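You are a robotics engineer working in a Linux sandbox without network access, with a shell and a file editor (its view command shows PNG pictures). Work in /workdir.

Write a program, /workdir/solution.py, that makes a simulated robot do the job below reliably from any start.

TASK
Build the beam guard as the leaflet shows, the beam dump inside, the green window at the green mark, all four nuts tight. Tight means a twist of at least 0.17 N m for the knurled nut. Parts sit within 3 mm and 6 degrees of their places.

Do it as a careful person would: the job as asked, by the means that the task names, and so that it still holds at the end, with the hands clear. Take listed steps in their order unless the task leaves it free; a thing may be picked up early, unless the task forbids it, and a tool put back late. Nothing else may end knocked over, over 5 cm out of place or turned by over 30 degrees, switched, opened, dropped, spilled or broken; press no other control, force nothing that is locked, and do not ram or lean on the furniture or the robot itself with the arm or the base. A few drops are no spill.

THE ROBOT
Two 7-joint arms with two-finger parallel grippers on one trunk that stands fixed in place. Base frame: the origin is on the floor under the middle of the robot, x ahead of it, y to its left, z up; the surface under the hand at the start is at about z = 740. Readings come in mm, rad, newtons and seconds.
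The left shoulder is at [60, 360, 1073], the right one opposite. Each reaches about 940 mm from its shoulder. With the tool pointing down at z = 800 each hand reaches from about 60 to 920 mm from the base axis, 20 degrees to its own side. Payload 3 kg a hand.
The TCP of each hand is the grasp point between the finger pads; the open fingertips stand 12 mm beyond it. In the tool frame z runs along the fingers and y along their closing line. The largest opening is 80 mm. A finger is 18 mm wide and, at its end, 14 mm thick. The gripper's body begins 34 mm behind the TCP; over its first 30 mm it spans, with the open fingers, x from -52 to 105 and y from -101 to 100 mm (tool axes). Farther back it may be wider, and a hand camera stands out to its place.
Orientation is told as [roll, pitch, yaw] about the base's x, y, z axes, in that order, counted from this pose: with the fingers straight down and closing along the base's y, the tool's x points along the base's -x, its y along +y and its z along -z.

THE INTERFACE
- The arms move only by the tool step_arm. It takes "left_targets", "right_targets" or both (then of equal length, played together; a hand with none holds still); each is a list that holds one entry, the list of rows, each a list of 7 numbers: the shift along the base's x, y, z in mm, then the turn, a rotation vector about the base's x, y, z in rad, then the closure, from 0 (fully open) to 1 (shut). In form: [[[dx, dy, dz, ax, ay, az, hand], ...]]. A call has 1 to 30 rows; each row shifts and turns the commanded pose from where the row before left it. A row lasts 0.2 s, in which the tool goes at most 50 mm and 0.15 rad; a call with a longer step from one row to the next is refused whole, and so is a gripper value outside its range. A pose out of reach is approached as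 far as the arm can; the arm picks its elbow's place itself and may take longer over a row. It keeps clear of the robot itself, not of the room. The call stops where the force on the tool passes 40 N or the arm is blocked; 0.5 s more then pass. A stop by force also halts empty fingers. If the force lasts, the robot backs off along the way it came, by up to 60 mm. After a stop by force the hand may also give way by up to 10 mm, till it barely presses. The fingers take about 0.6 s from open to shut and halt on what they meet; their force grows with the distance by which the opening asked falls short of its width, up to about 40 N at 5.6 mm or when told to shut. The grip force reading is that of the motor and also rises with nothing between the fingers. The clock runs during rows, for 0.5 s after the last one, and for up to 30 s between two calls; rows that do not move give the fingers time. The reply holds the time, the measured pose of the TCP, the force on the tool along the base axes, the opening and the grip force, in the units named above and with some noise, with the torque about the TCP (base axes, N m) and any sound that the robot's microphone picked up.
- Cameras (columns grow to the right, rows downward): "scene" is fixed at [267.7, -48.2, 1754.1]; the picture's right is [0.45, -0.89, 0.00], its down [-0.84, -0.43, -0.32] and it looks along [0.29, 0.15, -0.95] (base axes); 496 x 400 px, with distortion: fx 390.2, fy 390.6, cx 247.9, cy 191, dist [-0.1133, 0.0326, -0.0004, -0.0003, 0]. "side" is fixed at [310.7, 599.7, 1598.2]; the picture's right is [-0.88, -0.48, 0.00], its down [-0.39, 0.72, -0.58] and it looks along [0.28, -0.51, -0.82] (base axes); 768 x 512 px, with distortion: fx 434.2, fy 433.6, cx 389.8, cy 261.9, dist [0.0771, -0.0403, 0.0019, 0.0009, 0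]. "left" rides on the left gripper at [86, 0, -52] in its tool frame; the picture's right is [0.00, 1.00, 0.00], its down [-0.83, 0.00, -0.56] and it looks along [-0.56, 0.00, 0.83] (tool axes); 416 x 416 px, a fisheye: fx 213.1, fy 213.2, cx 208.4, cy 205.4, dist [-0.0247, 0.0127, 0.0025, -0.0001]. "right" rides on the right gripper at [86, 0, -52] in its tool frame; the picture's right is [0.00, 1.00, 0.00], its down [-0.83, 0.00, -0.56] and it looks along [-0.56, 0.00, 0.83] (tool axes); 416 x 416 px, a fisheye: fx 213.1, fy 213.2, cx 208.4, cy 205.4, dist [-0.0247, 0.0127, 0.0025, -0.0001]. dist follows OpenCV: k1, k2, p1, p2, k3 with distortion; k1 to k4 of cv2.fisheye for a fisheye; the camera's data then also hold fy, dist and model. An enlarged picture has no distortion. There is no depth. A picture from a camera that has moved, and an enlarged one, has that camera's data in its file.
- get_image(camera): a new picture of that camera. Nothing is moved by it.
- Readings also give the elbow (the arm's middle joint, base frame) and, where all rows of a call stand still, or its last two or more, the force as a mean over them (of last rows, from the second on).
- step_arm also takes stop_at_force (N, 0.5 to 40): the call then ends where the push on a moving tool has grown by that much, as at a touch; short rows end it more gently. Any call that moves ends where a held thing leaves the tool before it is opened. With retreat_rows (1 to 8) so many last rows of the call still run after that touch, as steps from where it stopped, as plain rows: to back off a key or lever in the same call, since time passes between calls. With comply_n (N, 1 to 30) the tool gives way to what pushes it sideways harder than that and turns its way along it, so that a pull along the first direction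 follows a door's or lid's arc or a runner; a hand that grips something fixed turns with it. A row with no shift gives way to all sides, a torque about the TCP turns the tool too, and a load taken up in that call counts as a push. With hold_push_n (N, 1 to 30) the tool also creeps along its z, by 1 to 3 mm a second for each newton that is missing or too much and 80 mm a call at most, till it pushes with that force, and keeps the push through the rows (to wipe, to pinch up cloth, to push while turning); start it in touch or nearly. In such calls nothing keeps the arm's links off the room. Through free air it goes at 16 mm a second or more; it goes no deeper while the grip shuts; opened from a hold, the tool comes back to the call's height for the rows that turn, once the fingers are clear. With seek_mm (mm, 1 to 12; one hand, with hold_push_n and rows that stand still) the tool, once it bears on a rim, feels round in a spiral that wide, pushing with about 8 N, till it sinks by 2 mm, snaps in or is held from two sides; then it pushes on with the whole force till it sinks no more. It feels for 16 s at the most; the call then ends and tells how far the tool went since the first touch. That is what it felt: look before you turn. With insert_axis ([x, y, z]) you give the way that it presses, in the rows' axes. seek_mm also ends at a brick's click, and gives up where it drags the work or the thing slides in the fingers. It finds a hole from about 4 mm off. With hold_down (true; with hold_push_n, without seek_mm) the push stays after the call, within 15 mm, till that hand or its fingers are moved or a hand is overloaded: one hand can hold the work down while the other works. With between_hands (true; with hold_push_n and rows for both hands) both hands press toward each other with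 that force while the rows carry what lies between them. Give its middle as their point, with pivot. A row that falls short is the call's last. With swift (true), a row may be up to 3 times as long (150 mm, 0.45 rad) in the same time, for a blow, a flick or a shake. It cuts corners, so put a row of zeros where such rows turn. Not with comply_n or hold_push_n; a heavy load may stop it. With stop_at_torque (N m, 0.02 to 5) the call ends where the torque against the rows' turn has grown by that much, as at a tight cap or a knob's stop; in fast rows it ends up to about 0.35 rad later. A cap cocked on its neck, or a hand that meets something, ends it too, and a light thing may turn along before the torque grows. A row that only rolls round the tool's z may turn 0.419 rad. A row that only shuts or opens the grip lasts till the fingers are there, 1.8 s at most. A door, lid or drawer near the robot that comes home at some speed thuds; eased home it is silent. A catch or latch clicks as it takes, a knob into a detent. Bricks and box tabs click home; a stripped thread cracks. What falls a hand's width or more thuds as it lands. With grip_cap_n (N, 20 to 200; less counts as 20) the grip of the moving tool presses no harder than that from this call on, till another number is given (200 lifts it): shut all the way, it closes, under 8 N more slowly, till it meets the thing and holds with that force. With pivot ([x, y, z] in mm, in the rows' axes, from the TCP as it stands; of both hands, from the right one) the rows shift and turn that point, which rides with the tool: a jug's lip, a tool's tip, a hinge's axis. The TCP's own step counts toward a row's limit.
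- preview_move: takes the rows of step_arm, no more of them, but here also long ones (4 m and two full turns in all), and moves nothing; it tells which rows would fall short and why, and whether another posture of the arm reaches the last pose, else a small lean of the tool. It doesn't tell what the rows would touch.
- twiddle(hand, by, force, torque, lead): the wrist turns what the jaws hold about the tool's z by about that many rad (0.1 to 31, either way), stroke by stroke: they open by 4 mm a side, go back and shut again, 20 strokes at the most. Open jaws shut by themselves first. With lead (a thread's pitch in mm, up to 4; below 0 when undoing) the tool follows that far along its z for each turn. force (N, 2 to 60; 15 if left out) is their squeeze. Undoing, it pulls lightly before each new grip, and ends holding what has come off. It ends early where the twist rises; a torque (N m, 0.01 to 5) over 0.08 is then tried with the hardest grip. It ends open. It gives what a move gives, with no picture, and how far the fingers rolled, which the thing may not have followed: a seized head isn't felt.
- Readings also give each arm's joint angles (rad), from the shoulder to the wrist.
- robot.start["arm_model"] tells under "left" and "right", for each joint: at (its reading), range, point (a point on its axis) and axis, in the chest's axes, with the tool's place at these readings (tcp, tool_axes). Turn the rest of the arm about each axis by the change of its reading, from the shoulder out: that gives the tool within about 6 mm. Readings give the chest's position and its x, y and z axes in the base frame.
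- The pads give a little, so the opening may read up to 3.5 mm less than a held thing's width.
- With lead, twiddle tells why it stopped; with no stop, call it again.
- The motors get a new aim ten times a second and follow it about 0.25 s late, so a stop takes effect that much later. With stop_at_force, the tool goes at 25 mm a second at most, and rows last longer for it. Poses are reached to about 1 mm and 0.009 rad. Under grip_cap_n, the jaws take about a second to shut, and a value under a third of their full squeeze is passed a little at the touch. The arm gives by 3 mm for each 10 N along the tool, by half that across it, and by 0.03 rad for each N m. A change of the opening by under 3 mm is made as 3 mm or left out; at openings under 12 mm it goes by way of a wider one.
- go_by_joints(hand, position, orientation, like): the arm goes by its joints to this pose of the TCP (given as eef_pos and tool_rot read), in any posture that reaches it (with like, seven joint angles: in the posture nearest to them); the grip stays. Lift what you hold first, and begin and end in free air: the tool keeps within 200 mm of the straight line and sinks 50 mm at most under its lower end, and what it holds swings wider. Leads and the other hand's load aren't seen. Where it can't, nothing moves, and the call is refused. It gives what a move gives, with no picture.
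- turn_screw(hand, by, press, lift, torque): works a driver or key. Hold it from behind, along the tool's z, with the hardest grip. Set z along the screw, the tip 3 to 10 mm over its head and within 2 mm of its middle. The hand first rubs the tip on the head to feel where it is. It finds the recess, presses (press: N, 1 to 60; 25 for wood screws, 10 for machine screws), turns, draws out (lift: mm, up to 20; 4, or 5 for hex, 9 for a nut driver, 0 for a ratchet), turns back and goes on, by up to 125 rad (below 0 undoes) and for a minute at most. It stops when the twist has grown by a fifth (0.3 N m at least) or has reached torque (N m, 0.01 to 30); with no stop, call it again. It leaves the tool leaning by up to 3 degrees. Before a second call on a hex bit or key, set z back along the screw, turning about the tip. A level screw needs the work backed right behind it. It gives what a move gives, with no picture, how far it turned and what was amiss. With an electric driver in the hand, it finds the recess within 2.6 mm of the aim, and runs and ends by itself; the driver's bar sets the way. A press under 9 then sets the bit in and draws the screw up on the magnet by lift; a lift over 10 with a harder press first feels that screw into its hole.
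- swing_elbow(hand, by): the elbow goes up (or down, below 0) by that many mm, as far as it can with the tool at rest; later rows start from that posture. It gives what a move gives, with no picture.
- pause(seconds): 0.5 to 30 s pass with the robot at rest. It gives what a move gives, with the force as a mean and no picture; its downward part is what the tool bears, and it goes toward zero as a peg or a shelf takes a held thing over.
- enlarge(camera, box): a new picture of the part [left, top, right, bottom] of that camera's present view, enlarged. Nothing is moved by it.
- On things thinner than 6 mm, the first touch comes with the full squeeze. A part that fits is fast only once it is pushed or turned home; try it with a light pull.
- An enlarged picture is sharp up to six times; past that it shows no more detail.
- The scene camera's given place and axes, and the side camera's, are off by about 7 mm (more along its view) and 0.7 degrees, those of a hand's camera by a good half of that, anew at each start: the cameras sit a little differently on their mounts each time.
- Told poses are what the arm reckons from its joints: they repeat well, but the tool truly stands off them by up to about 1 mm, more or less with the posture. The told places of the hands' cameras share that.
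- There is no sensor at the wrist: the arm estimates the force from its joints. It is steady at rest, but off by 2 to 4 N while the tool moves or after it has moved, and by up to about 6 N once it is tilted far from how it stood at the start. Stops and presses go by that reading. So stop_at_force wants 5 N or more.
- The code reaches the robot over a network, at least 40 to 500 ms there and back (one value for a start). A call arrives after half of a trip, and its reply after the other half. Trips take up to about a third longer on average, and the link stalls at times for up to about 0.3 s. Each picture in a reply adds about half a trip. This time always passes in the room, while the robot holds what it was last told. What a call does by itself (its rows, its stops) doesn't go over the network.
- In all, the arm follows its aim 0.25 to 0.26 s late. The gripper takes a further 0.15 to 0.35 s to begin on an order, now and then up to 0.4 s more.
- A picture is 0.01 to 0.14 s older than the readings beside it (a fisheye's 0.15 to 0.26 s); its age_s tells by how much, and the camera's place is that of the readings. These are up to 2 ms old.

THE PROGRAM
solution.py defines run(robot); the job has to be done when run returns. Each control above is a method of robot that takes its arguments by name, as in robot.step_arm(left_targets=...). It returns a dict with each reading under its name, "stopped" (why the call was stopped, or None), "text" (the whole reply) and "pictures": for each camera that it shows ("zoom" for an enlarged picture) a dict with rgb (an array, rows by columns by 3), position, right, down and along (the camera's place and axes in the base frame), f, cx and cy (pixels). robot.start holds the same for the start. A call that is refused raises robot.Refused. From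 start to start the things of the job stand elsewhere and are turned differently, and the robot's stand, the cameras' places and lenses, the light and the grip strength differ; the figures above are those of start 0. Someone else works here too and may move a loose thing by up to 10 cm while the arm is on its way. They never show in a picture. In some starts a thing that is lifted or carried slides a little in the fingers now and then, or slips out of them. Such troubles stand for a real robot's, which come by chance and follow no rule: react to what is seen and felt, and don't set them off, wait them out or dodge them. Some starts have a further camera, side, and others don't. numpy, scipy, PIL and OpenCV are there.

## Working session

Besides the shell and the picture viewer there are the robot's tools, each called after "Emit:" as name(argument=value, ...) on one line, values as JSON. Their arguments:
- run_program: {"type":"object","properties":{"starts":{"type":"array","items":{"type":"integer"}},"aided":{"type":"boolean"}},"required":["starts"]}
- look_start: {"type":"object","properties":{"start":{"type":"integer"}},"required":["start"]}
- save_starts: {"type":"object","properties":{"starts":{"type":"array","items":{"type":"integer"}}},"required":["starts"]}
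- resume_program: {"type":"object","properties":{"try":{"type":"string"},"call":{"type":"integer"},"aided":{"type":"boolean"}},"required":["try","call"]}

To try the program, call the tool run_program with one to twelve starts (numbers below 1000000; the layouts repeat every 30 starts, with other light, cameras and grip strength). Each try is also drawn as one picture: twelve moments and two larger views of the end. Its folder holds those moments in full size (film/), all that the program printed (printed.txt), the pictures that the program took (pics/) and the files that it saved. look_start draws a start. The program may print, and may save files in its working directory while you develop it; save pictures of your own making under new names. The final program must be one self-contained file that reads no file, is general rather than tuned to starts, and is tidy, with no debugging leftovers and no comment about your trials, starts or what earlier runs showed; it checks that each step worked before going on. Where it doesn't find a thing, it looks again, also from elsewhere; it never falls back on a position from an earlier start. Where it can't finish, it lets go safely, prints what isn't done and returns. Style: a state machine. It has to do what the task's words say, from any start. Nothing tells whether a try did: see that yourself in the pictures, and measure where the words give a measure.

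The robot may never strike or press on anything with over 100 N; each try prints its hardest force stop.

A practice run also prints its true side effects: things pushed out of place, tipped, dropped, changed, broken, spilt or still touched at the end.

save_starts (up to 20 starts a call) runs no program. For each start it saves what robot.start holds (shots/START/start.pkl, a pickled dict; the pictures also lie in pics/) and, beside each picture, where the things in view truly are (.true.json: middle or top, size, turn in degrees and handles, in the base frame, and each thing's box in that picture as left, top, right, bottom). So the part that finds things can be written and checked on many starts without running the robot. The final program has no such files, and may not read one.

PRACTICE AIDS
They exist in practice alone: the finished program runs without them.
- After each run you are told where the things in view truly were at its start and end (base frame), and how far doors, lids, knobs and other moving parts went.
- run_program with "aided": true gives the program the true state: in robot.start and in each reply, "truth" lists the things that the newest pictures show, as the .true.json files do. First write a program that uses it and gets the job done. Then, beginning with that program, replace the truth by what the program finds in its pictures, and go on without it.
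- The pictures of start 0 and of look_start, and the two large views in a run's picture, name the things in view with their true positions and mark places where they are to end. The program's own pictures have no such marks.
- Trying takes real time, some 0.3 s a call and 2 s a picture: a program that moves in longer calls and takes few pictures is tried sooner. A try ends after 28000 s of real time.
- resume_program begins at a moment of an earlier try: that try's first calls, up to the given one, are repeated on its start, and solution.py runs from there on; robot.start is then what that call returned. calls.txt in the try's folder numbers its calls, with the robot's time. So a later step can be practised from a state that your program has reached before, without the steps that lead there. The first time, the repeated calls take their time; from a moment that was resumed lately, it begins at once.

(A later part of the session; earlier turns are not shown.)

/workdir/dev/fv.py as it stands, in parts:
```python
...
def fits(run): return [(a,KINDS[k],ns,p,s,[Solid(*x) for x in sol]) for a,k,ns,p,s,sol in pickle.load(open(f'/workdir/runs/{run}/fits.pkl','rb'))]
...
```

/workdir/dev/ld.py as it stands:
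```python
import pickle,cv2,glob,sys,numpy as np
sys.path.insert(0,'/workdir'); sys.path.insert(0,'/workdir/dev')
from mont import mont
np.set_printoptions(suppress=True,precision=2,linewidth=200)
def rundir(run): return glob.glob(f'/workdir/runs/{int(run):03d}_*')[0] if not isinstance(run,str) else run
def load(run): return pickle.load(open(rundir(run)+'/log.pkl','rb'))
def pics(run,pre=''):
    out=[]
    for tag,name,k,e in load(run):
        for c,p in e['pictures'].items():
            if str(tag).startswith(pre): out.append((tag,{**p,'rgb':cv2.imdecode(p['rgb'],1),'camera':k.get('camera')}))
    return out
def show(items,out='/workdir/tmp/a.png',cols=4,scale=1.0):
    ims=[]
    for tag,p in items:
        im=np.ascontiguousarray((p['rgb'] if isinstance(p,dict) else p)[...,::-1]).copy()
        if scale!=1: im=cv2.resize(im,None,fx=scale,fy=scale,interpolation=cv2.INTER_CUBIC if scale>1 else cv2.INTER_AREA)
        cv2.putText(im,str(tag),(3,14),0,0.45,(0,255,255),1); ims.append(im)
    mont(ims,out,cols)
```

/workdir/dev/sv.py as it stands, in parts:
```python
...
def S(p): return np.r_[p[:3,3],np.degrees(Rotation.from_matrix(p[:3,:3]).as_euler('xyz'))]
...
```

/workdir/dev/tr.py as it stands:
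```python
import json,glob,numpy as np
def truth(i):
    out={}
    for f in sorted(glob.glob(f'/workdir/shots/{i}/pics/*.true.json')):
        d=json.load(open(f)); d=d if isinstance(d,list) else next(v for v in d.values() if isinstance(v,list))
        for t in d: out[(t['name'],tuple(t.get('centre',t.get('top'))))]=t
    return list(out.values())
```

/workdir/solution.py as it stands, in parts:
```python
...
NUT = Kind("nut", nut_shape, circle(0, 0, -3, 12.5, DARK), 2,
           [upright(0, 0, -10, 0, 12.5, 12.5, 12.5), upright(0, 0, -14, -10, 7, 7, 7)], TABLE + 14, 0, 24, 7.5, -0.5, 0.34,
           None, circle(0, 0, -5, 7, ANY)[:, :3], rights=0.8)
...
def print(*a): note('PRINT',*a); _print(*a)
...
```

```bash
cd /workdir; cat src/a_geometry.py src/b_vision.py src/d_arm.py
```

```text
"""Builds the beam guard: dump, posts, panels, window, roof, nuts.

Lengths are in mm, angles in rad. Poses are 4 x 4 matrices with z up: a part's origin is the middle of its top, a hand's
is its TCP, with the fingers closing along y and the camera on the -x side.
"""
from dataclasses import dataclass
from enum import Enum, auto
from functools import cache
from itertools import groupby, product
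from typing import Callable

import cv2
import numpy as np
from numpy.linalg import inv, norm
from scipy import fft, ndimage
from scipy.spatial.transform import Rotation

TABLE = 740.0
QUARTER = np.pi / 2


# ---------------------------------------------------------------- geometry

def frame(x=0.0, y=0.0, z=0.0, yaw=0.0, pitch=0.0, roll=0.0):
    pose = np.eye(4)
    pose[:3, :3] = Rotation.from_euler("xyz", [roll, pitch, yaw]).as_matrix()
    pose[:3, 3] = x, y, z
    return pose


def twist(step):
    pose = frame(*step[:3])
    pose[:3, :3] = Rotation.from_rotvec(step[3:]).as_matrix()
    return pose


def untwist(pose):
    return np.r_[pose[:3, 3], Rotation.from_matrix(pose[:3, :3]).as_rotvec()]


def apply(pose, points):
    return np.asarray(points, float) @ pose[:3, :3].T + pose[:3, 3]


def raised(pose, dz):
    return frame(z=dz) @ pose


def at_height(pose, z):
    return raised(pose, z - pose[2, 3])


def backed(hand, distance):
    """The hand drawn back as steeply as is possible with a part between its fingers."""
    return frame(*distance * unit((0, 0, 1) - hand[2, 1] * hand[:3, 1])) @ hand


def yaw_of(pose):
    return np.arctan2(pose[1, 0] - pose[0, 1], pose[0, 0] + pose[1, 1])


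def tilt_of(pose):
    return np.arccos(np.clip(pose[2, 2], -1, 1))


def angle_between(a, b):
    return np.arccos(np.clip(((a[..., :3, :3] * b[..., :3, :3]).sum((-1, -2)) - 1) / 2, -1, 1))


def apart(a, b):
    return norm(a[:2, 3] - b[:2, 3])


def wrap(angle, period=2 * np.pi):
    return (angle + period / 2) % period - period / 2


def unit(v):
    return v / np.maximum(norm(v, axis=-1, keepdims=True), 1e-9)


def corners(half):
    return np.array(list(product((-1, 1), repeat=3))) * np.asarray(half, float)


@dataclass
class Solid:
    """A box whose edges along z are rounded."""
    pose: np.ndarray
    half: tuple
    radius: float = 0.0

    def moved(self, pose):
        return Solid(pose @ self.pose, self.half, self.radius)

    def distance(self, points):
        out = np.abs((points - self.pose[:3, 3]) @ self.pose[:3, :3]) - self.half
        aside = norm(np.maximum(out[..., :2] + self.radius, 0), axis=-1) - self.radius
        return np.where(out[..., 2] > 0, np.hypot(np.maximum(aside, 0), out[..., 2]), aside)

    def hides(self, points, eye):
        origin = (eye - self.pose[:3, 3]) @ self.pose[:3, :3]
        ray = (points - eye) @ self.pose[:3, :3]
        ray[np.abs(ray) < 1e-9] = 1e-9
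        half = np.array(self.half) - 0.15 * self.radius * np.array([1, 1, 0])
        a, b = (-half - origin) / ray, (half - origin) / ray
        enter, leave = np.minimum(a, b).max(1), np.maximum(a, b).min(1)
        return (enter < leave) & (leave > 0) & (enter < 1 - 4 / norm(ray, axis=1))

    def skin(self, pitch=8.0):
        axes = [np.linspace(-h, h, int(2 * h / pitch) + 2) for h in self.half]
        points = np.stack(np.meshgrid(*axes), -1).reshape(-1, 3)
        points = points[(np.abs(points) >= np.array(self.half) - 1e-6).any(1)]
        core = np.clip(points[:, :2], self.radius - np.array(self.half[:2]), np.array(self.half[:2]) - self.radius)
        out = points[:, :2] - core
        points[:, :2] = core + unit(out) * np.minimum(norm(out, axis=1, keepdims=True), self.radius)
        return apply(self.pose, points)


def upright(x, y, low, high, hx, hy, radius=0.0):
    return Solid(frame(x, y, (low + high) / 2), (hx, hy, (high - low) / 2), radius)


# ---------------------------------------------------------------- edge models
# An edge model has one row for each point: place, direction, and the tone of colour that grows to its left.

ANY = np.zeros(3)
LIGHT = np.ones(3) / 3
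DARK = -LIGHT
RED = np.array([1.0, -0.5, -0.5])
GREEN = np.array([-0.5, 1.0, -0.5])
BLUE = np.array([-0.5, -0.5, 1.0])
YELLOW = -BLUE


def line(a, b, tone, pitch=3.0):
    a, b = np.array(a, float), np.array(b, float)
    n = max(1, round(norm(b - a) / pitch))
    along = (np.arange(n)[:, None] + 0.5) / n
    return np.hstack([a + along * (b - a), np.tile(np.r_[unit(b - a), tone], (n, 1))])


def polygon(xy, z, tone, pitch=3.0):
    return np.vstack([line([*xy[i - 1], z], [*xy[i], z], tone, pitch) for i in range(len(xy))])


def rectangle(x, y, hx, hy):
    return [(x - hx, y - hy), (x + hx, y - hy), (x + hx, y + hy), (x - hx, y + hy)]


def circle(x, y, z, r, tone, n=36):
    a = (np.arange(n) + 0.5) * 2 * np.pi / n
    c, s = np.cos(a), np.sin(a)
    return np.column_stack([x + r * c, y + r * s, z + 0 * a, -s, c, 0 * a, np.tile(tone, (n, 1))])


def flanks(x, y, low, high, r, eye, tone, pitch=3.0):
    d = eye[:2] - (x, y)
    toward, aside = np.arctan2(d[1], d[0]), np.arccos(r / max(norm(d), r))
    right, left = ((x + r * np.cos(toward + s * aside), y + r * np.sin(toward + s * aside)) for s in (1, -1))
    return np.vstack([line([*right, low], [*right, high], tone, pitch), line([*left, high], [*left, low], tone, pitch)])


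def block(half, top, eye, tone, pitch, creases=False):
    """The outline of a box as the eye sees it, and on request the edges within that outline."""
    half, middle = np.array(half, float), np.array([0, 0, top - half[2]])
    faces = [sign * axis for axis in np.eye(3) for sign in (1, -1)]
    shown = [(eye - middle) @ face > half @ np.abs(face) for face in faces]
    edges = [np.empty((0, 9))]
    for (i, face), (j, other) in product(enumerate(faces), repeat=2):
        if shown[i] and face @ other == 0 and (not shown[j] or (creases and i < j)):
            at, along = middle + (face + other) * half, np.cross(face, other) * (half - 0.7)
            edges.append(line(at - along, at + along, ANY if shown[j] else tone, min(pitch, norm(along) / (5 if creases else 2))))
    return np.vstack(edges)


def drum(r, low, high, eye, tone, n=48):
    """The outline of a cylinder as the eye sees it."""
    edges = [flanks(0, 0, low + 1, high - 1, r, eye, tone, 2)] if norm(eye[:2]) > r + 0.3 * abs(eye[2]) else []
    for z, up in ((high, 1), (low, -1)):
        rim = circle(0, 0, z, r, tone, n)
        wall = ((eye - rim[:, :3])[:, :2] * rim[:, :2]).sum(1) > 0
        cap = (eye[2] - z) * up > 0
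        rim[:, 3:6] *= up if cap else -up
        edges.append(rim[wall != cap])
    return np.vstack(edges)


def moved(pose, edges):
    return np.hstack([apply(pose, edges[:, :3]), edges[:, 3:6] @ pose[:3, :3].T, edges[:, 6:]])


# ---------------------------------------------------------------- pictures

MOUNT = frame(-86.4, 0, 52.0, QUARTER) @ frame(roll=np.pi - np.arcsin(0.5627))


class View:
    """An undistorted picture, in the logarithm of its colours, from a hand's camera."""

    def __init__(self, log, f, centre, hand, mount):
        self.log, self.f, self.centre, self.hand = log, f, np.array(centre), hand
        self.pose = hand @ mount
        self.screen = []     # the solids of the hand that were in the way

    @property
    def eye(self):
        return self.pose[:3, 3]

    def project(self, points):
        q = (points - self.eye) @ self.pose[:3, :3]
        return q[..., :2] / np.maximum(q[..., 2:], 1e-3) * self.f + self.centre

    def shows(self, points):
        at = self.project(points)
        return np.minimum(at, self.log.shape[1::-1] - at).min(-1) > 3

    def sample(self, points, blur=0.0):
        grid = np.clip(self.project(points) - 0.5, -9, 9999).astype(np.float32).reshape(len(points), -1, 2)
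        log = cv2.GaussianBlur(self.log, (0, 0), blur) if blur > 0.6 else self.log
        return cv2.remap(log, grid, None, cv2.INTER_LINEAR, borderMode=cv2.BORDER_REPLICATE).reshape(points.shape)


def stitch(tiles, mount):
    """Joins overlapping views that were taken from one place."""
    f = tiles[0].f
    low = np.min([-tile.centre / tile.f for tile in tiles], 0)
    high = np.max([(tile.log.shape[1::-1] - tile.centre) / tile.f for tile in tiles], 0)
    rays = np.stack(np.meshgrid(*(np.arange(a + 0.5 / f, b, 1 / f) for a, b in zip(low, high))), -1)
    total, weights = 0, 0
    for tile in tiles:
        at = (rays * tile.f + tile.centre).astype(np.float32)
        weight = np.maximum(np.minimum(at, tile.log.shape[1::-1] - at).min(-1, keepdims=True), 1e-6)
        total += weight * cv2.remap(tile.log, at - 0.5, None, cv2.INTER_LINEAR, borderMode=cv2.BORDER_REPLICATE)
        weights += weight
    return View((total / weights).astype(np.float32), f, -low * f, tiles[0].hand, mount)


def match_edges(view, shape, pose, reach, solids):
    """For each visible point of the shape: where it is, which way is across, how far off the nearest edge in the picture
    lies, how clear that edge is, and the size of a pixel there."""
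    edges = moved(pose, shape(apply(inv(pose), view.eye)))
    edges = edges[view.shows(edges[:, :3])]
    for solid in [*solids, *view.screen]:
        edges = edges[~solid.hides(edges[:, :3], view.eye)]
    if len(edges) == 0:
        return np.empty((0, 9))
    points, along, tone = edges[:, :3], edges[:, 3:6], edges[:, 6:]
    ray = points - view.eye
    side = unit(np.cross(along, ray))
    pixel = (ray @ view.pose[:3, 2]) ** 2 / norm(ray, axis=1) / view.f
    half = np.maximum(reach, 2.5 * pixel)
    n = int(np.clip(np.ceil(np.median(half / pixel) / 0.8), 4, 24))
    across = (np.arange(-n - 3, n + 4) * (half / n)[:, None])[:, :, None, None] * side[:, None, None]
    ahead = (np.arange(-2, 3) * np.maximum(pixel, 0.2)[:, None])[:, None, :, None] * unit(np.cross(ray, side))[:, None, None]
    profile = view.sample(points[:, None, None] + across + ahead).mean(2)
    slope = (2 * (profile[:, 3:-1] - profile[:, 1:-3]) + profile[:, 4:] - profile[:, :-4]) / 3
    rise = np.where(tone.any(1)[:, None], (slope * tone[:, None]).sum(2), norm(slope, axis=2) / 1.7)
    peaks = np.where((rise[:, 1:-1] >= rise[:, :-2]) & (rise[:, 1:-1] > rise[:, 2:]), rise[:, 1:-1], -1)
    i, k = np.arange(len(edges)), np.argmax(peaks * np.exp(-0.7 * (np.arange(-n, n + 1) / n) ** 2), 1)
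    a, b, c = rise[i, k], rise[i, k + 1], rise[i, k + 2]
    offset = (k - n + np.clip(0.5 * (a - c) / np.minimum(a - 2 * b + c, -1e-9), -0.5, 0.5)) * half / n
    return np.column_stack([points, side, offset, np.clip(peaks[i, k] / 0.06 - 0.5, 0, 1), pixel])


def leverage(matches, pose):
    """How far each matched point moves across its edge for a small step of the pose."""
    normal = matches[:, 3:6] @ pose[:3, :3]
    return np.hstack([normal, np.cross(apply(inv(pose), matches[:, :3]), normal)])


def solve(jacobian, matches, reach, error, spread):
    """A robust step toward the edges, held back by a prior, and the share of the points that then lie on an edge."""
    offset, weight, pixel = matches[:, 6:].T
    scale, firm = np.maximum(reach / 3, 0.7 * pixel), 1 / np.maximum(spread, 1e-7) ** 2
    step = np.zeros(len(spread))
    for soft in (4, 2, 1, 1, 1):
        w = weight / (1 + ((jacobian @ step - offset) / (soft * scale)) ** 2) ** 2 / (3 * scale) ** 2
        step = np.linalg.solve(jacobian.T @ (w[:, None] * jacobian) + np.diag(firm), jacobian.T @ (w * offset) - firm * error)
    return step, np.mean(weight * (np.abs(jacobian @ step - offset) < np.maximum(max(0.4, reach / 3), pixel)))


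def fit(views, shape, guess, spread, reaches, solids=()):
    """The pose near the guess at which the shape lies on the pictures' edges, and its support from 0 to 1."""
    pose, support = guess, 0.0
    for reach in reaches:
        matches = np.vstack([match_edges(view, shape, pose, reach, solids) for view in views])
        if len(matches) < 20:
            return guess, 0.0
        step, support = solve(leverage(matches, pose), matches, reach, untwist(inv(guess) @ pose), np.array(spread))
        pose = pose @ twist(step)
    return pose, support


def best(fits):
    return max(fits, key=lambda pair: pair[1])


def fit_mount(views, shape, pose):
    """Finds where the camera sits on its hand from views of one level thing. Gives that, the thing's pose and the support."""
    error, spread = np.eye(4), np.array([50, 50, 0, 0, 0, 1, 3, 3, 3, 0.006, 0.006, 0.006])
    for reach in (10, 8, 5, 3, 1.5, 1, 0.7):
        for view in views:
            view.pose = view.hand @ MOUNT @ error
        matches = [match_edges(view, shape, pose, reach, ()) for view in views]
        jacobian = np.vstack([np.hstack([leverage(m, pose), -leverage(m, view.pose)]) for m, view in zip(matches, views)])
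        step, support = solve(jacobian, np.vstack(matches), reach, np.r_[np.zeros(6), untwist(error)], spread)
        pose, error = pose @ twist(step[:6]), error @ twist(step[6:])
    return MOUNT @ error, pose, support


def level_grid(area, z, cell):
    x, y = np.meshgrid(np.arange(area[0], area[2], cell), np.arange(area[1], area[3], cell), indexing="ij")
    return np.stack([x, y, np.full_like(x, z)], -1)


def scan(view, edges, kind, area, count):
    """The places and turns in the area at which a flat edge model best matches the view, the best first."""
    z, radius, cell = np.median(edges[:, 2]), norm(edges[:, :2], axis=1).max(), kind.cell
    grid = level_grid(np.array(area) + radius * np.array([-1, -1, 1, 1]), z, cell)
    colour, shown = view.sample(grid, 0.4 * cell * view.f / (view.eye[2] - z)), view.shows(grid)
    if kind.paint is not None:
        painted = ((colour - np.median(colour[shown], 0)) @ kind.paint > 0.25).astype(np.uint8)
        shown &= cv2.dilate(painted, np.ones((5, 5))) > 0
    slope = (cv2.Sobel(colour, -1, 0, 1) + 1j * cv2.Sobel(colour, -1, 1, 0)) * shown[..., None] / 4
    size, layers = [fft.next_fast_len(n) for n in shown.shape], []
    for tone in np.unique(edges[:, 6:], axis=0):
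        power = 1 if tone.any() else 2
        field = slope @ tone if tone.any() else (slope ** 2).mean(2)
        field /= np.maximum(np.abs(field), 0.12 ** power)
        layers.append((edges[(edges[:, 6:] == tone).all(1)], power, fft.fft2(field.astype(np.complex64), size)))
    yaws = np.linspace(0, kind.period, max(1, round(kind.period * radius / cell / 2)), endpoint=False)
    top, top_yaw = np.zeros(size), np.zeros(size)
    for yaw in yaws:
        spectrum = 0
        for part, power, field in layers:
            at = (part[:, 0] + 1j * part[:, 1]) * np.exp(1j * yaw) / cell
            stamp = np.zeros(size, np.complex64)
            np.add.at(stamp, (np.round(at.real).astype(int), np.round(at.imag).astype(int)),
                      (1j * (part[:, 3] + 1j * part[:, 4]) * np.exp(1j * yaw)) ** power)
            spectrum = spectrum + field * fft.fft2(stamp).conj()
        score = fft.ifft2(spectrum).real / len(edges)
        top_yaw[score > top] = yaw
        top = np.maximum(top, score)
    rim = int(radius / cell)
    top, top_yaw, grid = (a[rim:len(shown) - rim, rim:shown.shape[1] - rim] for a in (top, top_yaw, grid))
    peaks = np.argwhere((top > 0.2) & (top == cv2.dilate(np.ascontiguousarray(top), np.ones((11, 11)))))
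    peaks = sorted(map(tuple, peaks), key=lambda peak: -top[peak])[:count]
    return [(frame(*grid[peak][:2], 0, top_yaw[peak]), top[peak]) for peak in peaks]


# ---------------------------------------------------------------- the arms

class Setback(Exception):
    """A step did not work out."""


HAND = [upright(0, 0, 34, 100, 31, 101, 10), upright(41, 0, 34, 85, 11, 22), upright(-70, 0, 34, 80, 35, 18),
        upright(0, 0, 100, 135, 45, 90, 45), upright(0, 0, 135, 260, 52, 52, 52)]
HAND_SKIN = np.vstack([solid.skin() for solid in HAND])


def fingers(gap):
    return [finger for s in (-1, 1) for finger in (upright(0, s * (gap / 2 + 7), -12, 8, 9, 7),
                                                   upright(0, s * (gap / 2 + 15), 8, 34, 10, 11))]


@cache
def hand_skin(gap):
    return np.vstack([HAND_SKIN, *(finger.skin(5) for finger in fingers(gap))])


class Arm:
    def __init__(self, robot, side):
        model = robot.start["arm_model"][side]
        self.robot, self.side, self.lens = robot, side, robot.start["pictures"][side]
        self.shoulder = np.add(robot.start["chest position"], model["point"][0])
        self.roll_middle = np.mean(model["range"][6]) * np.sign(model["axis"][6][2])
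        self.roll_limit = np.ptp(model["range"][6]) / 2 - 0.3
        self.outward, self.home = np.sign(self.shoulder[1]), list(robot.start[side + "_joint angles"])
        self.mount, self.calibrated, self.closure = MOUNT, False, 0.0
        self.load = None     # the held thing, with its pose in the hand
        self.read(robot.start)
        self.aim = self.pose

    def read(self, reply):
        self.pose = frame(*reply[self.side + "_eef_pos"], *reply[self.side + "_tool_rot"][::-1])
        self.gap, self.squeeze = reply[self.side + "_finger_gap"], reply[self.side + "_grasp_force"]
        self.wound = abs(reply[self.side + "_joint angles"][0]) > 1.6

    def middle_yaw(self, pose):
        """The yaw of the hand at this place with the last joint in the middle of its range."""
        x, y, _ = apply(pose, [0, 0, 207]) - self.shoulder
        return np.arctan2(y, x) + self.roll_middle

    def roll(self, pose):
        return wrap(yaw_of(pose) - self.middle_yaw(pose))

    def span_slack(self, pose):
        """By how much the wrist lies within the arm's reach, as far as the elbow and the wrist's bend allow."""
        wrist = (apply(pose, [0, 0, 207]) - self.shoulder) @ pose[:3, :3]
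        span = np.hypot(norm(wrist[:2]) - 88, wrist[2])
        forearm = np.arccos(np.clip((span ** 2 + 393 ** 2 - 327 ** 2) / (2 * 393 * span), -1, 1)) + 0.21
        bend = np.arctan2(norm(wrist[:2]) - 88, -wrist[2]) - forearm
        return min(706 - span, span - 235, 400 * (bend + 0.3))

    def wrist_joint(self, pose):
        wrist = apply(pose, [0, 0, 207])
        return wrist + 88 * unit(pose[:3, :2] @ ((self.shoulder - wrist) @ pose[:3, :2]))

    def slack(self, pose):
        return min(self.span_slack(pose), 200 * (self.roll_limit - abs(self.roll(pose))))

    def within_reach(self, pose):
        for _ in range(40):
            if self.span_slack(pose) < 0:
                out = pose[:2, 3] - self.shoulder[:2]
                pose = frame(*unit(out) * 5 * np.sign(550 - norm(out))) @ pose
        return pose

    def path(self, start, goal, step, turn):
        """Poses along the straight way, which turns the way round that the last joint allows."""
        yaws = [self.middle_yaw(pose) + self.roll(pose) for pose in (start, goal)]
        leans = [untwist(frame(yaw=-yaw) @ pose)[3:] for yaw, pose in zip(yaws, (start, goal))]
        shift, angle = goal[:3, 3] - start[:3, 3], np.hypot(yaws[1] - yaws[0], norm(leans[1] - leans[0]))
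        n = int(max(1, np.ceil(norm(shift) / step), np.ceil(angle / turn)))
        return [frame(*(start[:3, 3] + t * shift), (1 - t) * yaws[0] + t * yaws[1])
                @ twist(np.r_[0, 0, 0, (1 - t) * leans[0] + t * leans[1]]) for t in np.linspace(0, 1, n + 1)]

    def move(self, goal, step=40.0, turn=0.14, rest=0, leeway=0.0, **stops):
        """Goes straight to the goal, or as near as the leeway asks. Tells whether one of the given stops ended the move."""
        poses = self.path(self.aim, goal, step, turn)
        rows = [[*(b - a)[:3, 3].tolist(), *untwist(b @ inv(a))[3:].tolist(), self.closure] for a, b in zip(poses, poses[1:])]
        rows += [[0] * 6 + [self.closure]] * rest
        for first in range(0, len(rows), 30):
            reply = self.robot.step_arm(**{self.side + "_targets": [rows[first:first + 30]]}, **stops)
            self.read(reply)
            short = any("out of reach" in key for key in reply)
            if self.load and not self.holds(self.load.kind):
                self.aim = self.pose
                raise Setback(f"the {self.load.kind.name} has slipped out")
            if reply["stopped"] or short:
                break
        else:
            error = untwist(inv(goal) @ self.pose)
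            self.aim = goal @ twist(0.2 * error) if norm(error[:3]) < 3 else self.pose
            return False
        self.aim = self.pose
        if not reply["stopped"] and norm((goal - self.pose)[:3, 3]) < leeway:
            return False
        if short or "asked" not in reply["stopped"]:
            raise Setback(f"the {self.side} arm was held up ({reply['stopped'] or 'out of reach'})")
        if "stop_at_force" in stops:
            way = unit((goal - poses[0])[:3, 3])
            self.aim = frame(*way * (way @ (self.pose - goal)[:3, 3])) @ goal
        return True

    def feel(self, goal, force, step=3.0):
        """Goes gently to the goal, and tells how far short of it it met something. A touch counts when it repeats."""
        back, touch = unit((self.aim - goal)[:3, 3]), np.inf
        while self.move(goal, step, stop_at_force=force):
            short = back @ (self.pose - goal)[:3, 3]
            if short > touch - 1.5 or short < 1.5:
                return short
            touch = short
            self.move(frame(*back * (short + 3)) @ goal)
        return 0.0

    def settle(self, goal):
        for _ in range(3):
            self.move(goal, step=12, rest=2)
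            if apart(self.pose, goal) < 0.4:
                break
            self.aim = self.aim @ twist(0.6 * untwist(inv(self.aim) @ self.pose))

    def unwind(self):
        """Takes up the posture of the start again, with the elbow up, and leaves the hand where it is."""
        self.read(self.robot.go_by_joints(hand=self.side, position=self.pose[:3, 3].tolist(),
                                          orientation=[0, 0, float(yaw_of(self.pose))], like=self.home))
        self.aim = self.pose

    def open_to(self, gap):
        self.closure, self.load = float(np.clip(1 - gap / 80, 0, 1)), None
        self.move(self.aim, rest=1)

    def holds(self, kind):
        return -3.5 < self.gap - kind.width < 2

    def solids(self, load=True):
        """What hides things from the hand's camera."""
        own = [HAND[0], *fingers(self.gap), *(self.load.solids() if load and self.load else [])]
        return [solid.moved(self.pose) for solid in own]

    def skin(self):
        return np.vstack([hand_skin(round(self.gap)), *([self.load.skin()] if self.load else [])])

    def window(self, low, high):
        """An enlarged picture between two directions of view, given as tangents."""
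        rays = np.stack(np.meshgrid(*np.linspace(low, high, 5).T), -1)
        radius = np.maximum(norm(rays, axis=-1, keepdims=True), 1e-9)
        angle = np.arctan(radius)
        at = rays / radius * angle * np.polyval([*self.lens["dist"][::-1], 1], angle ** 2) * self.lens["f"]
        at += (self.lens["cx"], self.lens["cy"])
        box = np.clip([at[:, 0, 0].max(), at[0, :, 1].max(), at[:, -1, 0].min(), at[-1, :, 1].min()], 0, len(self.lens["rgb"]))
        picture = self.robot.enlarge(camera=self.side, box=[round(edge) for edge in box])["pictures"]["zoom"]
        hand = self.pose.copy()
        axes = np.column_stack([picture[name] for name in ("right", "down", "along")])
        hand[:3, :3] = Rotation.from_matrix(axes @ MOUNT[:3, :3].T).as_matrix()
        log = np.log(picture["rgb"].astype(np.float32) + 12)
        view = View(log, picture["f"], (picture["cx"], picture["cy"]), hand, self.mount)
        view.screen = self.solids()
        return view

    def look(self, points, margin):
        """An enlarged picture that shows the points and so many mm round them."""
        seen = apply(inv(self.pose @ self.mount), points)
        depth = np.maximum(seen[:, 2:], 20)
        low, high = ((seen[:, :2] - margin) / depth).min(0), ((seen[:, :2] + margin) / depth).max(0)
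        return self.window(np.clip(low, -1.3, 0.7), np.clip(high, -0.9, (1.3, 0.95)))

    def overview(self):
        return stitch([self.window((x, y), (x + 1, y + 1)) for x in (-0.95, -0.05) for y in (-1.2, -0.6)], self.mount)
```

```bash
cd /workdir; cat src/z_dev.py; cat dev/fv.py; cat dev/nt.sh; cd dev; W=170 sh nt.sh 022_start67 860 1060 | head -70
```

```text
# ======== development only
import pickle, time, traceback, sys
np.set_printoptions(suppress=True,precision=2,linewidth=200)
def S(p): return np.r_[p[:3,3],np.degrees(Rotation.from_matrix(p[:3,:3]).as_euler('xyz'))]
class Rec:
    def __init__(s,robot):
        s.robot=robot; s.start=robot.start; s.Refused=robot.Refused; s.log=[]; s.tag=None; s.n=0; s.t=0; s.q7=9
    def __getattr__(s,name):
        def call(**k):
            d=inject(s,k) if name=='step_arm' else getattr(s.robot,name)(**k); s.n+=1; s.t=d.get('time_s',s.t)
            e={a:b for a,b in d.items() if a!='pictures'}
            e['pictures']={c:{**p,'rgb':cv2.imencode('.jpg',p['rgb'],[1,95])[1]} for c,p in d.get('pictures',{}).items()}
            s.log.append((s.tag,name,k,e))
            if d.get('stopped') and 'asked' not in d['stopped']: note('STOP',d['stopped'][:150])
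            for l in d['text'].split('\n'):
                if l.lower().startswith(('sound','heard','micro')) or 'thud' in l or 'crack' in l: note('SOUND',l[:100])
            return d
        return call
MODE=0
MODES={1:{'post':.6,'beam dump':.8},2:{'nut':.6,'roof':.7},3:{'blue panel':.5,'green window':.6},4:{'post':.35,'beam dump':.5,'nut':.35,'roof':.4}}
ODDS=MODES.get(MODE,{}); RNG=None; JOB=None; CARRY=[None,None]
def inject(s,k):
    side='left' if 'left_targets' in k else 'right'; arm=JOB.arms[side=='right']
    if not arm.load or not ODDS or ('left_targets' in k and 'right_targets' in k): return s.robot.step_arm(**k)
    if CARRY[0] is not arm.load:
        CARRY[:]=arm.load,(int(RNG.integers(6,24)) if RNG.random()<ODDS.get(arm.load.kind.name,0)*(.3 if JOB.errand.thing.tipped or JOB.errand.thing.shifted else 1) else 10**6)
    rows=k[side+'_targets'][0]
    if len(rows)<CARRY[1] or 'stop_at_force' in k:
        CARRY[1]-=len(rows)*('stop_at_force' not in k); return s.robot.step_arm(**k)
    c=1-(arm.load.kind.width+5)/80; n=max(CARRY[1],1); CARRY[1]=10**6
    s.robot.step_arm(**{side+'_targets':[rows[:n]+[r[:6]+[c] for r in rows[n:n+1]]+[[0]*6+[c]]*5]})
    d=s.robot.step_arm(**{side+'_targets':[[[0]*6+[1]]]}); note('INJECT',arm.load.kind.name,d[side+'_eef_pos']); return d
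REC=None; LINES=[]; FITS=[]
def note(*a): LINES.append(f'{REC.n} {REC.t:.0f} '+' '.join(map(str,a)))
_print=print
def print(*a): note('PRINT',*a); _print(*a)
def _wrap(cls,name,after):
    f=getattr(cls,name)
    def g(self,*a,**k):
        r=f(self,*a,**k); after(self,r,*a,**k); return r
    setattr(cls,name,g)
def _state(name):
    f=getattr(Job,name)
    def g(self):
        REC.tag=name; e=self.errand
        if name!='plan': note('==',name.upper(),*((e.thing.kind.name,e.arm.side,S(e.origin),'->',S(e.target),f'strain {e.strain:.1f}') if name in('pick','drag') else ()))
        pickle.dump(dict(n=REC.n,state=name,bench=dict(base=self.bench.base,fitted=[(SEATS.index(s),p) for s,p in self.bench.fitted.items()],loose=[(t.kind.name,t.pose) for t in self.bench.loose],leaflets=[t.pose for t in self.bench.leaflets],room=self.bench.room.astype(np.uint8) if name=='plan' and self.bench.room is not None else None),leads=[(t.kind.name,t.pose) for t in self.leads],mounts=[a.mount for a in self.arms]),open('states.pkl','ab'))
        return f(self)
    setattr(Job,name,g)
for _n in State:
    if hasattr(Job,_n.name.lower()): _state(_n.name.lower())
def _win(s,v,*a): v.n=REC.n; REC.log[-1][3]['mount']=s.mount; REC.log[-1][3]['hand']=v.hand
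_wrap(Arm,'window',_win)
_wrap(Arm,'feel',lambda s,r,*a,**k:note(f'   feel {r:.1f}',np.array(REC.log[-1][3][s.side+'_ft_force'])))
def _mv(s,r,*a,**k):
    if 'stop_at_torque' in k: e=REC.log[-1][3]; note('   stroke',r,f'roll {s.roll(s.pose):.2f} q7 {e[s.side+"_joint angles"][6]} z {s.pose[2,3]:.1f} gap {s.gap} grip {e[s.side+"_grasp_force"]}',np.array(e[s.side+'_ft_force']))
_wrap(Arm,'move',_mv)
_wrap(Job,'calibrate',lambda s,r,arm:note('   mount',arm.side,S(inv(MOUNT)@arm.mount),S(s.bench.base)))
_wrap(Bench,'find_parts',lambda s,r,v:note('   parts',*[f'{t.kind.name[-4:]}{S(t.pose)[[0,1,2,4]].round().astype(int)}' for t in s.loose],'leaf',*[S(t.pose)[[0,1,5]].round() for t in s.leaflets]))
_wrap(Bench,'strays',lambda s,r,v,k,*a:note('   strays',k.name,*[f'{t.middle.round()}{S(t.pose)[3:].round()}' for t in r[:3]]))
_hunt=hunt
def hunt(*a):
    t=time.process_time(); r=_hunt(*a); note('   hunt',*[f'{s:.2f}' for p,s in r],f'{time.process_time()-t:.0f}s'); return r
_fit=fit; _best={}
def fit(views,shape,guess,spread,reaches,solids=()):
    r=_fit(views,shape,guess,spread,reaches,solids)
    if r[1]>=_best.get(shape,(0,0,0,-1))[3]: _best[shape]=([getattr(v,'n',None) for v in views],guess,r[0],r[1],list(solids)+views[-1].screen)
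    return r
def _sight(name):
    f=getattr(Job,name)
    def g(self,arm,*a,**kw):
        _best.clear()
        try: return f(self,arm,*a,**kw)
        finally:
            for k in (BASE,DUMP,POST,PANEL,WINDOW,ROOF,NUT):
                if k.shape in _best and (k is not BASE or name=='sight_base'):
                    ns,gs,p,s,sol=_best[k.shape]; FITS.append((name,k.name,ns,p,s,[(x.pose,x.half,x.radius) for x in sol]))
                    note('  ',name[6:],k.name[-4:],f'{s:.2f}',*((S(arm.load.pose) if arm.load else 0,) if name=='sight_load' else (S(inv(self.bench.base)@p),) if name=='sight_seat' else (S(p)[[0,1,2,4,5]],'d',S(inv(gs)@p)[[0,1,2,5]])))
    setattr(Job,name,g)
for _n in ('sight_base','sight_load','sight_loose','sight_seat'): _sight(_n)
def run(robot):
    global REC,JOB,RNG
    REC=Rec(robot); note('odds',ODDS); RNG=np.random.default_rng(int(robot.start['pictures']['scene']['rgb'].sum()))
    try: JOB=Job(REC); JOB.run()
    except Exception: note(traceback.format_exc()); _print(traceback.format_exc()[-600:])
    finally:
        pickle.dump(REC.log,open('log.pkl','wb')); pickle.dump(FITS,open('fits.pkl','wb')); open('notes.txt','w').write('\n'.join(LINES)+'\n')
from sv import *
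KINDS={k.name:k for k in (BASE,DUMP,POST,PANEL,WINDOW,ROOF,NUT)}
_L={}
def LOG(run):
    if run not in _L: _L[run]=load('/workdir/runs/'+run)
    return _L[run]
def view(run,n,mount=None):
    e=LOG(run)[n-1][3]; p=e['pictures']['zoom']
    v=View(np.log(cv2.imdecode(p['rgb'],1).astype(np.float32)+12),p['f'],(p['cx'],p['cy']),e['hand'],e['mount'] if mount is None else mount); v.n=n; return v
def fits(run): return [(a,KINDS[k],ns,p,s,[Solid(*x) for x in sol]) for a,k,ns,p,s,sol in pickle.load(open(f'/workdir/runs/{run}/fits.pkl','rb'))]
def states(run):
    f=open(f'/workdir/runs/{run}/states.pkl','rb'); out=[]
    while True:
        try: out.append(pickle.load(f))
        except EOFError: return out
if __name__=='__main__':
    out=[]
    for arg in sys.argv[1:]:
        run,ns=arg.split(':'); F=fits(run)
        for n in map(int,ns.split(',')):
            v=view(run,n); f=[f for f in F if n in f[2]]
            out.append((f'{run[9:]}:{n} '+(f'{f[-1][0][6:]} {f[-1][4]:.2f}' if f else ''),draw(v,f[-1][1].shape,f[-1][3],solids=f[-1][5]) if f else rgb(v)))
    show(out,cols=min(4,len(out)),scale=.9)
# notes of a run between two calls, condensed
awk -v a=$2 -v b=${3:-99999} '$1>=a && $1<=b' /workdir/runs/$1/notes.txt | grep -v "${4:-base base\|seat \|feel\|SOUND\|load \|== INSERT\|== CHECK\|== RECOVER\|STOP\|stroke\|== SET_DOWN\|== TIGHTEN}" | sed 's/  */ /g; s/\[ /[/g; s/ d \[.*//; s/\([0-9]\)\.[0-9]*\([] ]\)/\1\2/4g' | cut -c1-${W:-150}
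861 1610 loose nut 0.92 [443.08 -103.75 754 3 0]
861 1610 == PICK nut left [442.92 -103.72 744.41 180 -0 171] -> [392 24 771 180 -76 60 ] strain 20.9
869 1628 loose nut 0.83 [442.86 -104.07 755 0 -0 ]
869 1628 == PICK nut right [442.86 -104.07 755.45 -0 0 -0 ] -> [642 -174 883 0 -0 105] strain 4.3
876 1646 loose nut 0.87 [442.52 -103.82 755 0 -0 ]
880 1655 loose nut 0.91 [442.97 -103.79 754 2 0]
880 1655 == PICK nut left [442.89 -103.86 744.24 180 0 175] -> [392 24 771 180 -76 60 ] strain 20.9
888 1675 loose nut 0.80 [443.37 -104.36 753 0 -0 ]
888 1675 == PICK nut right [443.37 -104.36 753.23 -0 0 -0 ] -> [642 -174 883 0 -0 105] strain 4.4
895 1692 loose nut 0.93 [441.96 -104.34 756 0 0 ]
899 1702 loose nut 0.91 [442.78 -103.75 754 2 0]
899 1702 == PICK nut left [442.7 -103.77 744.37 -180 0 167] -> [392 24 771 180 -76 60 ] strain 20.9
907 1722 loose nut 0.84 [442.98 -103.97 755 0 -0 ]
907 1722 == PICK nut right [442.98 -103.97 755.51 -0 0 -0 ] -> [642 -174 883 0 -0 105] strain 4.3
914 1739 loose nut 0.87 [442.67 -104.07 754 1 -0 ]
918 1748 loose nut 0.91 [442.7 -103.85 755 3 0]
918 1748 == PICK nut left [441.86 -103.82 745.53 -180 -5 -173] -> [392 24 771 180 -76 60 ] strain 20.3
926 1768 loose nut 0.89 [443.37 -104.41 754 -0 -173]
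926 1768 == PICK nut right [443.37 -104.41 754.61 -0 0 6] -> [642 -174 883 0 -0 105] strain 5.5
933 1785 loose nut 0.85 [442.78 -103.86 754 -0 -173]
939 1797 loose nut 0.85 [442.54 -104.09 754 1 0]
939 1797 == PICK nut left [442.54 -103.96 744.47 -180 0 173] -> [392 24 771 180 -76 60 ] strain 20.9
947 1816 loose nut 0.86 [442.93 -104.14 755 0 -0 ]
947 1816 == PICK nut right [442.93 -104.14 755.13 -0 0 -0 ] -> [642 -174 883 0 -0 105] strain 4.3
954 1832 loose nut 0.88 [442.95 -103.94 754 1 -0 ]
958 1841 loose nut 0.92 [442.89 -103.73 754 2 0]
958 1841 == PICK nut left [442.91 -103.67 744.14 180 0 169] -> [392 24 771 180 -76 60 ] strain 20.9
966 1860 loose nut 0.79 [442.95 -104.21 755 0 -0 ]
966 1860 == PICK nut right [442.95 -104.21 755.29 -0 0 -0 ] -> [642 -174 883 0 -0 105] strain 4.3
973 1877 loose nut 0.88 [442.28 -103.86 755 0 -0 ]
977 1886 loose nut 0.93 [442.8 -103.74 755 4 0]
977 1886 == PICK nut left [441.94 -103.65 745.36 180 -5 -177] -> [392 24 771 180 -76 60 ] strain 20.3
985 1904 loose nut 0.89 [443.33 -104.42 754 -0 -177]
985 1904 == PICK nut right [443.33 -104.42 754.66 -0 0 2] -> [642 -174 883 0 -0 105] strain 4.6
992 1921 loose nut 0.89 [442.39 -104.33 755 -0 -177]
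998 1933 loose nut 0.86 [442.94 -104.03 754 -2 -177]
998 1933 == PICK nut left [442.82 -103.87 744.03 180 -0 167] -> [392 24 771 180 -76 60 ] strain 20.9
1006 1953 loose nut 0.86 [443.17 -104.39 753 0 -0 ]
1006 1953 == PICK nut right [443.17 -104.39 753.98 -0 0 -0 ] -> [642 -174 883 0 -0 105] strain 4.4
1013 1971 loose nut 0.89 [442.82 -103.9 754 1 -0]
1018 1981 loose nut 0.90 [443.08 -103.83 754 2 0]
1018 1981 == PICK nut left [442.66 -103.84 744.27 -180 0 172] -> [392 24 771 180 -76 60 ] strain 20.9
1026 1999 loose nut 0.78 [442.51 -103.9 755 0 -0 ]
1026 1999 == PICK nut right [442.72 -104.09 755.69 -0 0 -0 ] -> [642 -174 883 0 -0 105] strain 4.3
1033 2017 loose nut 0.88 [442.15 -104.31 755 0 -0 ]
1038 2028 loose nut 0.87 [442.5 -103.93 754 0 0 ]
1038 2028 == PICK nut left [442.43 -103.99 744.68 -180 0 -178] -> [392 24 771 180 -76 60 ] strain 20.9
1046 2046 loose nut 0.84 [443.61 -104.37 753 0 0 ]
1046 2046 == PICK nut right [443.45 -104.26 753.92 -0 0 -0 ] -> [642 -174 883 0 -0 105] strain 4.4
1053 2064 loose nut 0.88 [442.75 -103.87 754 0 -0]
1059 2076 loose nut 0.90 [442.8 -104.06 754 2 0]
```

```bash
cd /workdir/dev; cat > t45.py <<'E'
from fv import *
import solution as So
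run='022_start67'
F=fits(run)
for f in F:
    if f[0]=='sight_loose' and f[1] is NUT and 855<f[2][0]<1130: print(f[2], round(f[4],2), S(f[3]))
E
python3 t45.py | head -50; cat sv.py | head -40
```

```text
[857, 861] 0.92 [ 443.08 -103.75  754.48    1.1     3.53    0.03]
[867, 869] 0.83 [ 442.86 -104.07  755.45   -0.      0.     -0.  ]
[874, 876] 0.87 [ 442.52 -103.82  755.42    0.      0.     -0.  ]
[876, 880] 0.91 [ 442.97 -103.79  754.47   -0.04    2.55    0.01]
[886, 888] 0.8 [ 443.37 -104.36  753.23   -0.      0.     -0.  ]
[893, 895] 0.93 [ 441.96 -104.34  756.61    0.      0.      0.  ]
[895, 899] 0.91 [ 442.78 -103.75  754.37    0.45    2.33    0.01]
[905, 907] 0.84 [ 442.98 -103.97  755.51   -0.      0.     -0.  ]
[912, 914] 0.87 [ 442.67 -104.07  754.62    0.04    1.16   -0.  ]
[914, 918] 0.91 [ 442.7  -103.85  755.15    0.64    3.47    0.02]
[924, 926] 0.89 [ 443.37 -104.41  754.61    0.     -0.   -173.14]
[931, 933] 0.85 [ 442.78 -103.86  754.39    2.02   -0.62 -173.14]
[933, 939] 0.85 [ 442.54 -104.09  754.74    1.11    1.65    0.01]
[945, 947] 0.86 [ 442.93 -104.14  755.13   -0.      0.     -0.  ]
[952, 954] 0.88 [ 442.95 -103.94  754.1    -0.46    1.07   -0.  ]
[954, 958] 0.92 [ 442.89 -103.73  754.49    0.49    2.88    0.01]
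[964, 966] 0.79 [ 442.95 -104.21  755.29   -0.      0.     -0.  ]
[971, 973] 0.88 [ 442.28 -103.86  755.72   -0.      0.     -0.  ]
[973, 977] 0.93 [ 442.8  -103.74  755.1     1.05    4.03    0.03]
[983, 985] 0.89 [ 443.33 -104.42  754.66    0.     -0.   -177.55]
[990, 992] 0.89 [ 442.39 -104.33  755.39    0.     -0.   -177.55]
[992, 998] 0.86 [ 442.94 -104.03  754.24   -2.08   -2.27 -177.52]
[1004, 1006] 0.86 [ 443.17 -104.39  753.98   -0.      0.     -0.  ]
[1011, 1013] 0.89 [ 442.82 -103.9   754.4    -0.75    1.32   -0.01]
[1013, 1018] 0.9 [ 443.08 -103.83  754.04    0.68    2.87    0.02]
[1026] 0.78 [ 442.51 -103.9   755.59    0.      0.     -0.  ]
[1031, 1033] 0.88 [ 442.15 -104.31  755.73   -0.      0.     -0.  ]
[1033, 1038] 0.87 [ 442.5  -103.93  754.37   -0.      0.      0.  ]
[1046] 0.84 [ 443.61 -104.37  753.97   -0.      0.      0.  ]
[1051, 1053] 0.88 [ 442.75 -103.87  754.36   -1.48    0.73   -0.01]
[1053, 1059] 0.9 [ 442.8  -104.06  754.38    2.76    2.73    0.06]
from ld import *
from tr import truth
import time
for f in ('a_geometry','b_vision','c_kit','d_arm','e_bench','f_plan'): exec(open(f'/workdir/src/{f}.py').read())
def told_pose(p):
    pose=frame(*p['position']); pose[:3,:3]=Rotation.from_matrix(np.column_stack([p[k] for k in('right','down','along')])).as_matrix(); return pose
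def mk(p,mount=MOUNT): return View(np.log(p['rgb'].astype(np.float32)+12),p['f'],(p['cx'],p['cy']),told_pose(p)@inv(MOUNT),mount)
def survey(n):
    P=pics(f'/workdir/runs/007_start{n}','survey'); return [stitch([mk(p) for t,p in P[i:i+4]],MOUNT) for i in range(0,16,4)]
def rgb(v): return np.clip(np.exp(v.log)-12,0,255).astype(np.uint8)
def draw(v,shape,pose,col=(255,0,0),im=None,solids=(),r=12):
    im=rgb(v) if im is None else im
    P=apply(pose,shape(apply(inv(pose),v.eye))[:,:3])
    for s in solids: P=P[~s.hides(P,v.eye)]
    for u in v.project(P):
        if np.abs(u).max()<3000: cv2.circle(im,(int((u[0]-.5)*16),int((u[1]-.5)*16)),r,col,-1,cv2.LINE_AA,4)
    return im
def S(p): return np.r_[p[:3,3],np.degrees(Rotation.from_matrix(p[:3,:3]).as_euler('xyz'))]
NAMES={BASE:'guard base',DUMP:'beam dump',POST:'slotted post',PANEL:'guard panel',WINDOW:'laser window',ROOF:'guard roof',NUT:'knurled nut'}
Kind.__repr__=lambda s:s.name
```

```bash
cd /workdir/dev; python3 fv.py 022_start67:857,861,874,876,880,867,869,899
```

```text
(no output)
```

View /workdir/tmp/a.png

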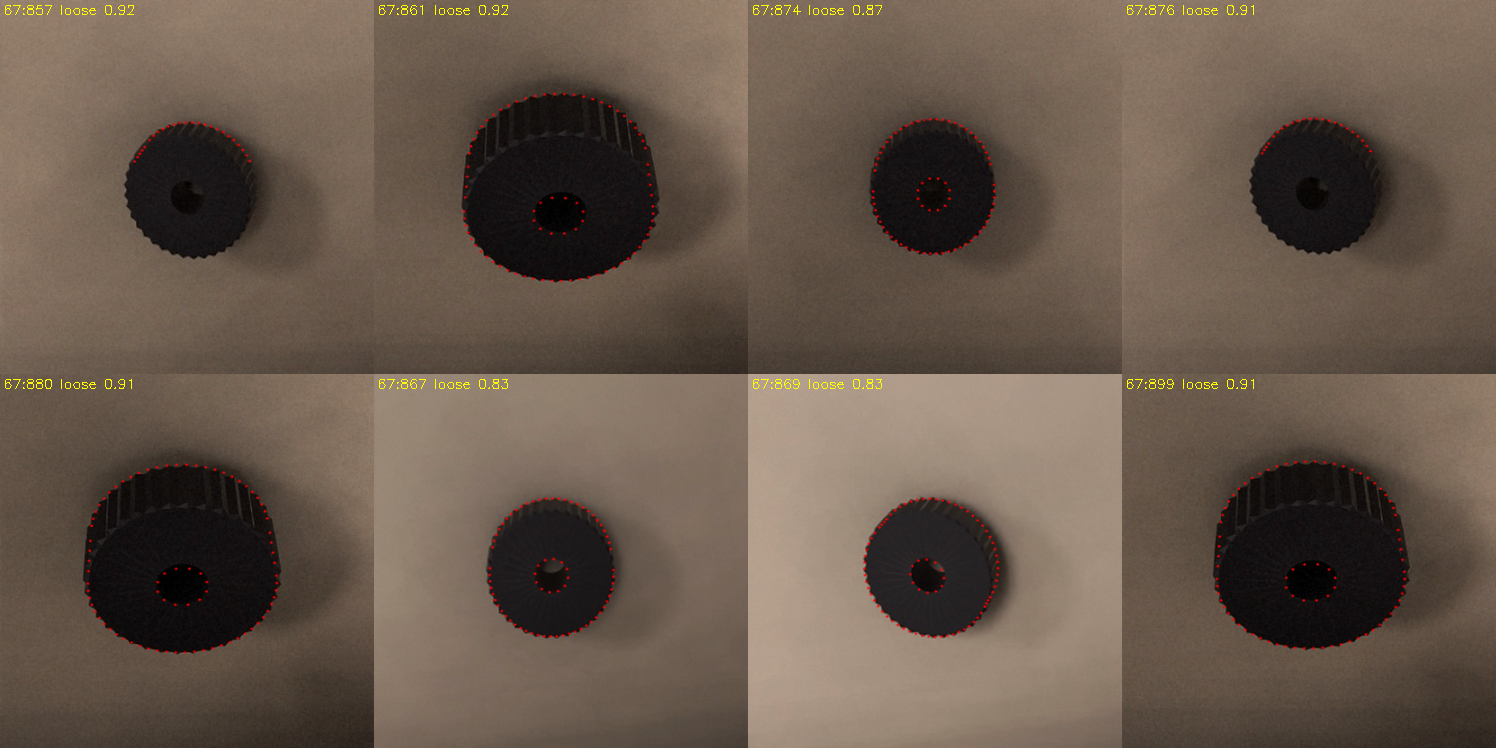

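```bash
cd /workdir; ls runs | sed 's/_start.*//' | uniq -c | tr '\n' ' '; grep -l "PICK nut.*\] -> " runs/0{16,17,18,19,20,21,22}_*/notes.txt 2>/dev/null | while read f; do n=$(grep "== PICK nut" $f | awk '{ s=$0; sub(/.*PICK nut (left|right) \[/,"",s); sub(/\].*/,"",s); split(s,a," "); r=a[4]; if (r<0) r=-r; if (r>140) print $1 }' | tr '\n' ' '); [ -n "$n" ] && echo "$f $n"; done
```

```text
      1 003       1 004       1 005       1 006      10 007       1 008       1 009       1 010       1 011       1 012       1 013       3 014      12 015       4 016      12 017       4 018       4 019      12 020      12 021      12 022       1 023       1 024 runs/018_start11/notes.txt 944 958 
runs/018_start7/notes.txt 532 
runs/019_start17/notes.txt 645 671 677 1396 1422 
runs/020_start41/notes.txt 540 842 871 
runs/020_start56/notes.txt 643 
runs/021_start62/notes.txt 841 865 
runs/021_start69/notes.txt 86 111 
runs/021_start73/notes.txt 746 
runs/022_start67/notes.txt 514 650 669 688 709 760 781 800 821 842 861 880 899 918 939 958 977 998 1018 1038 
```

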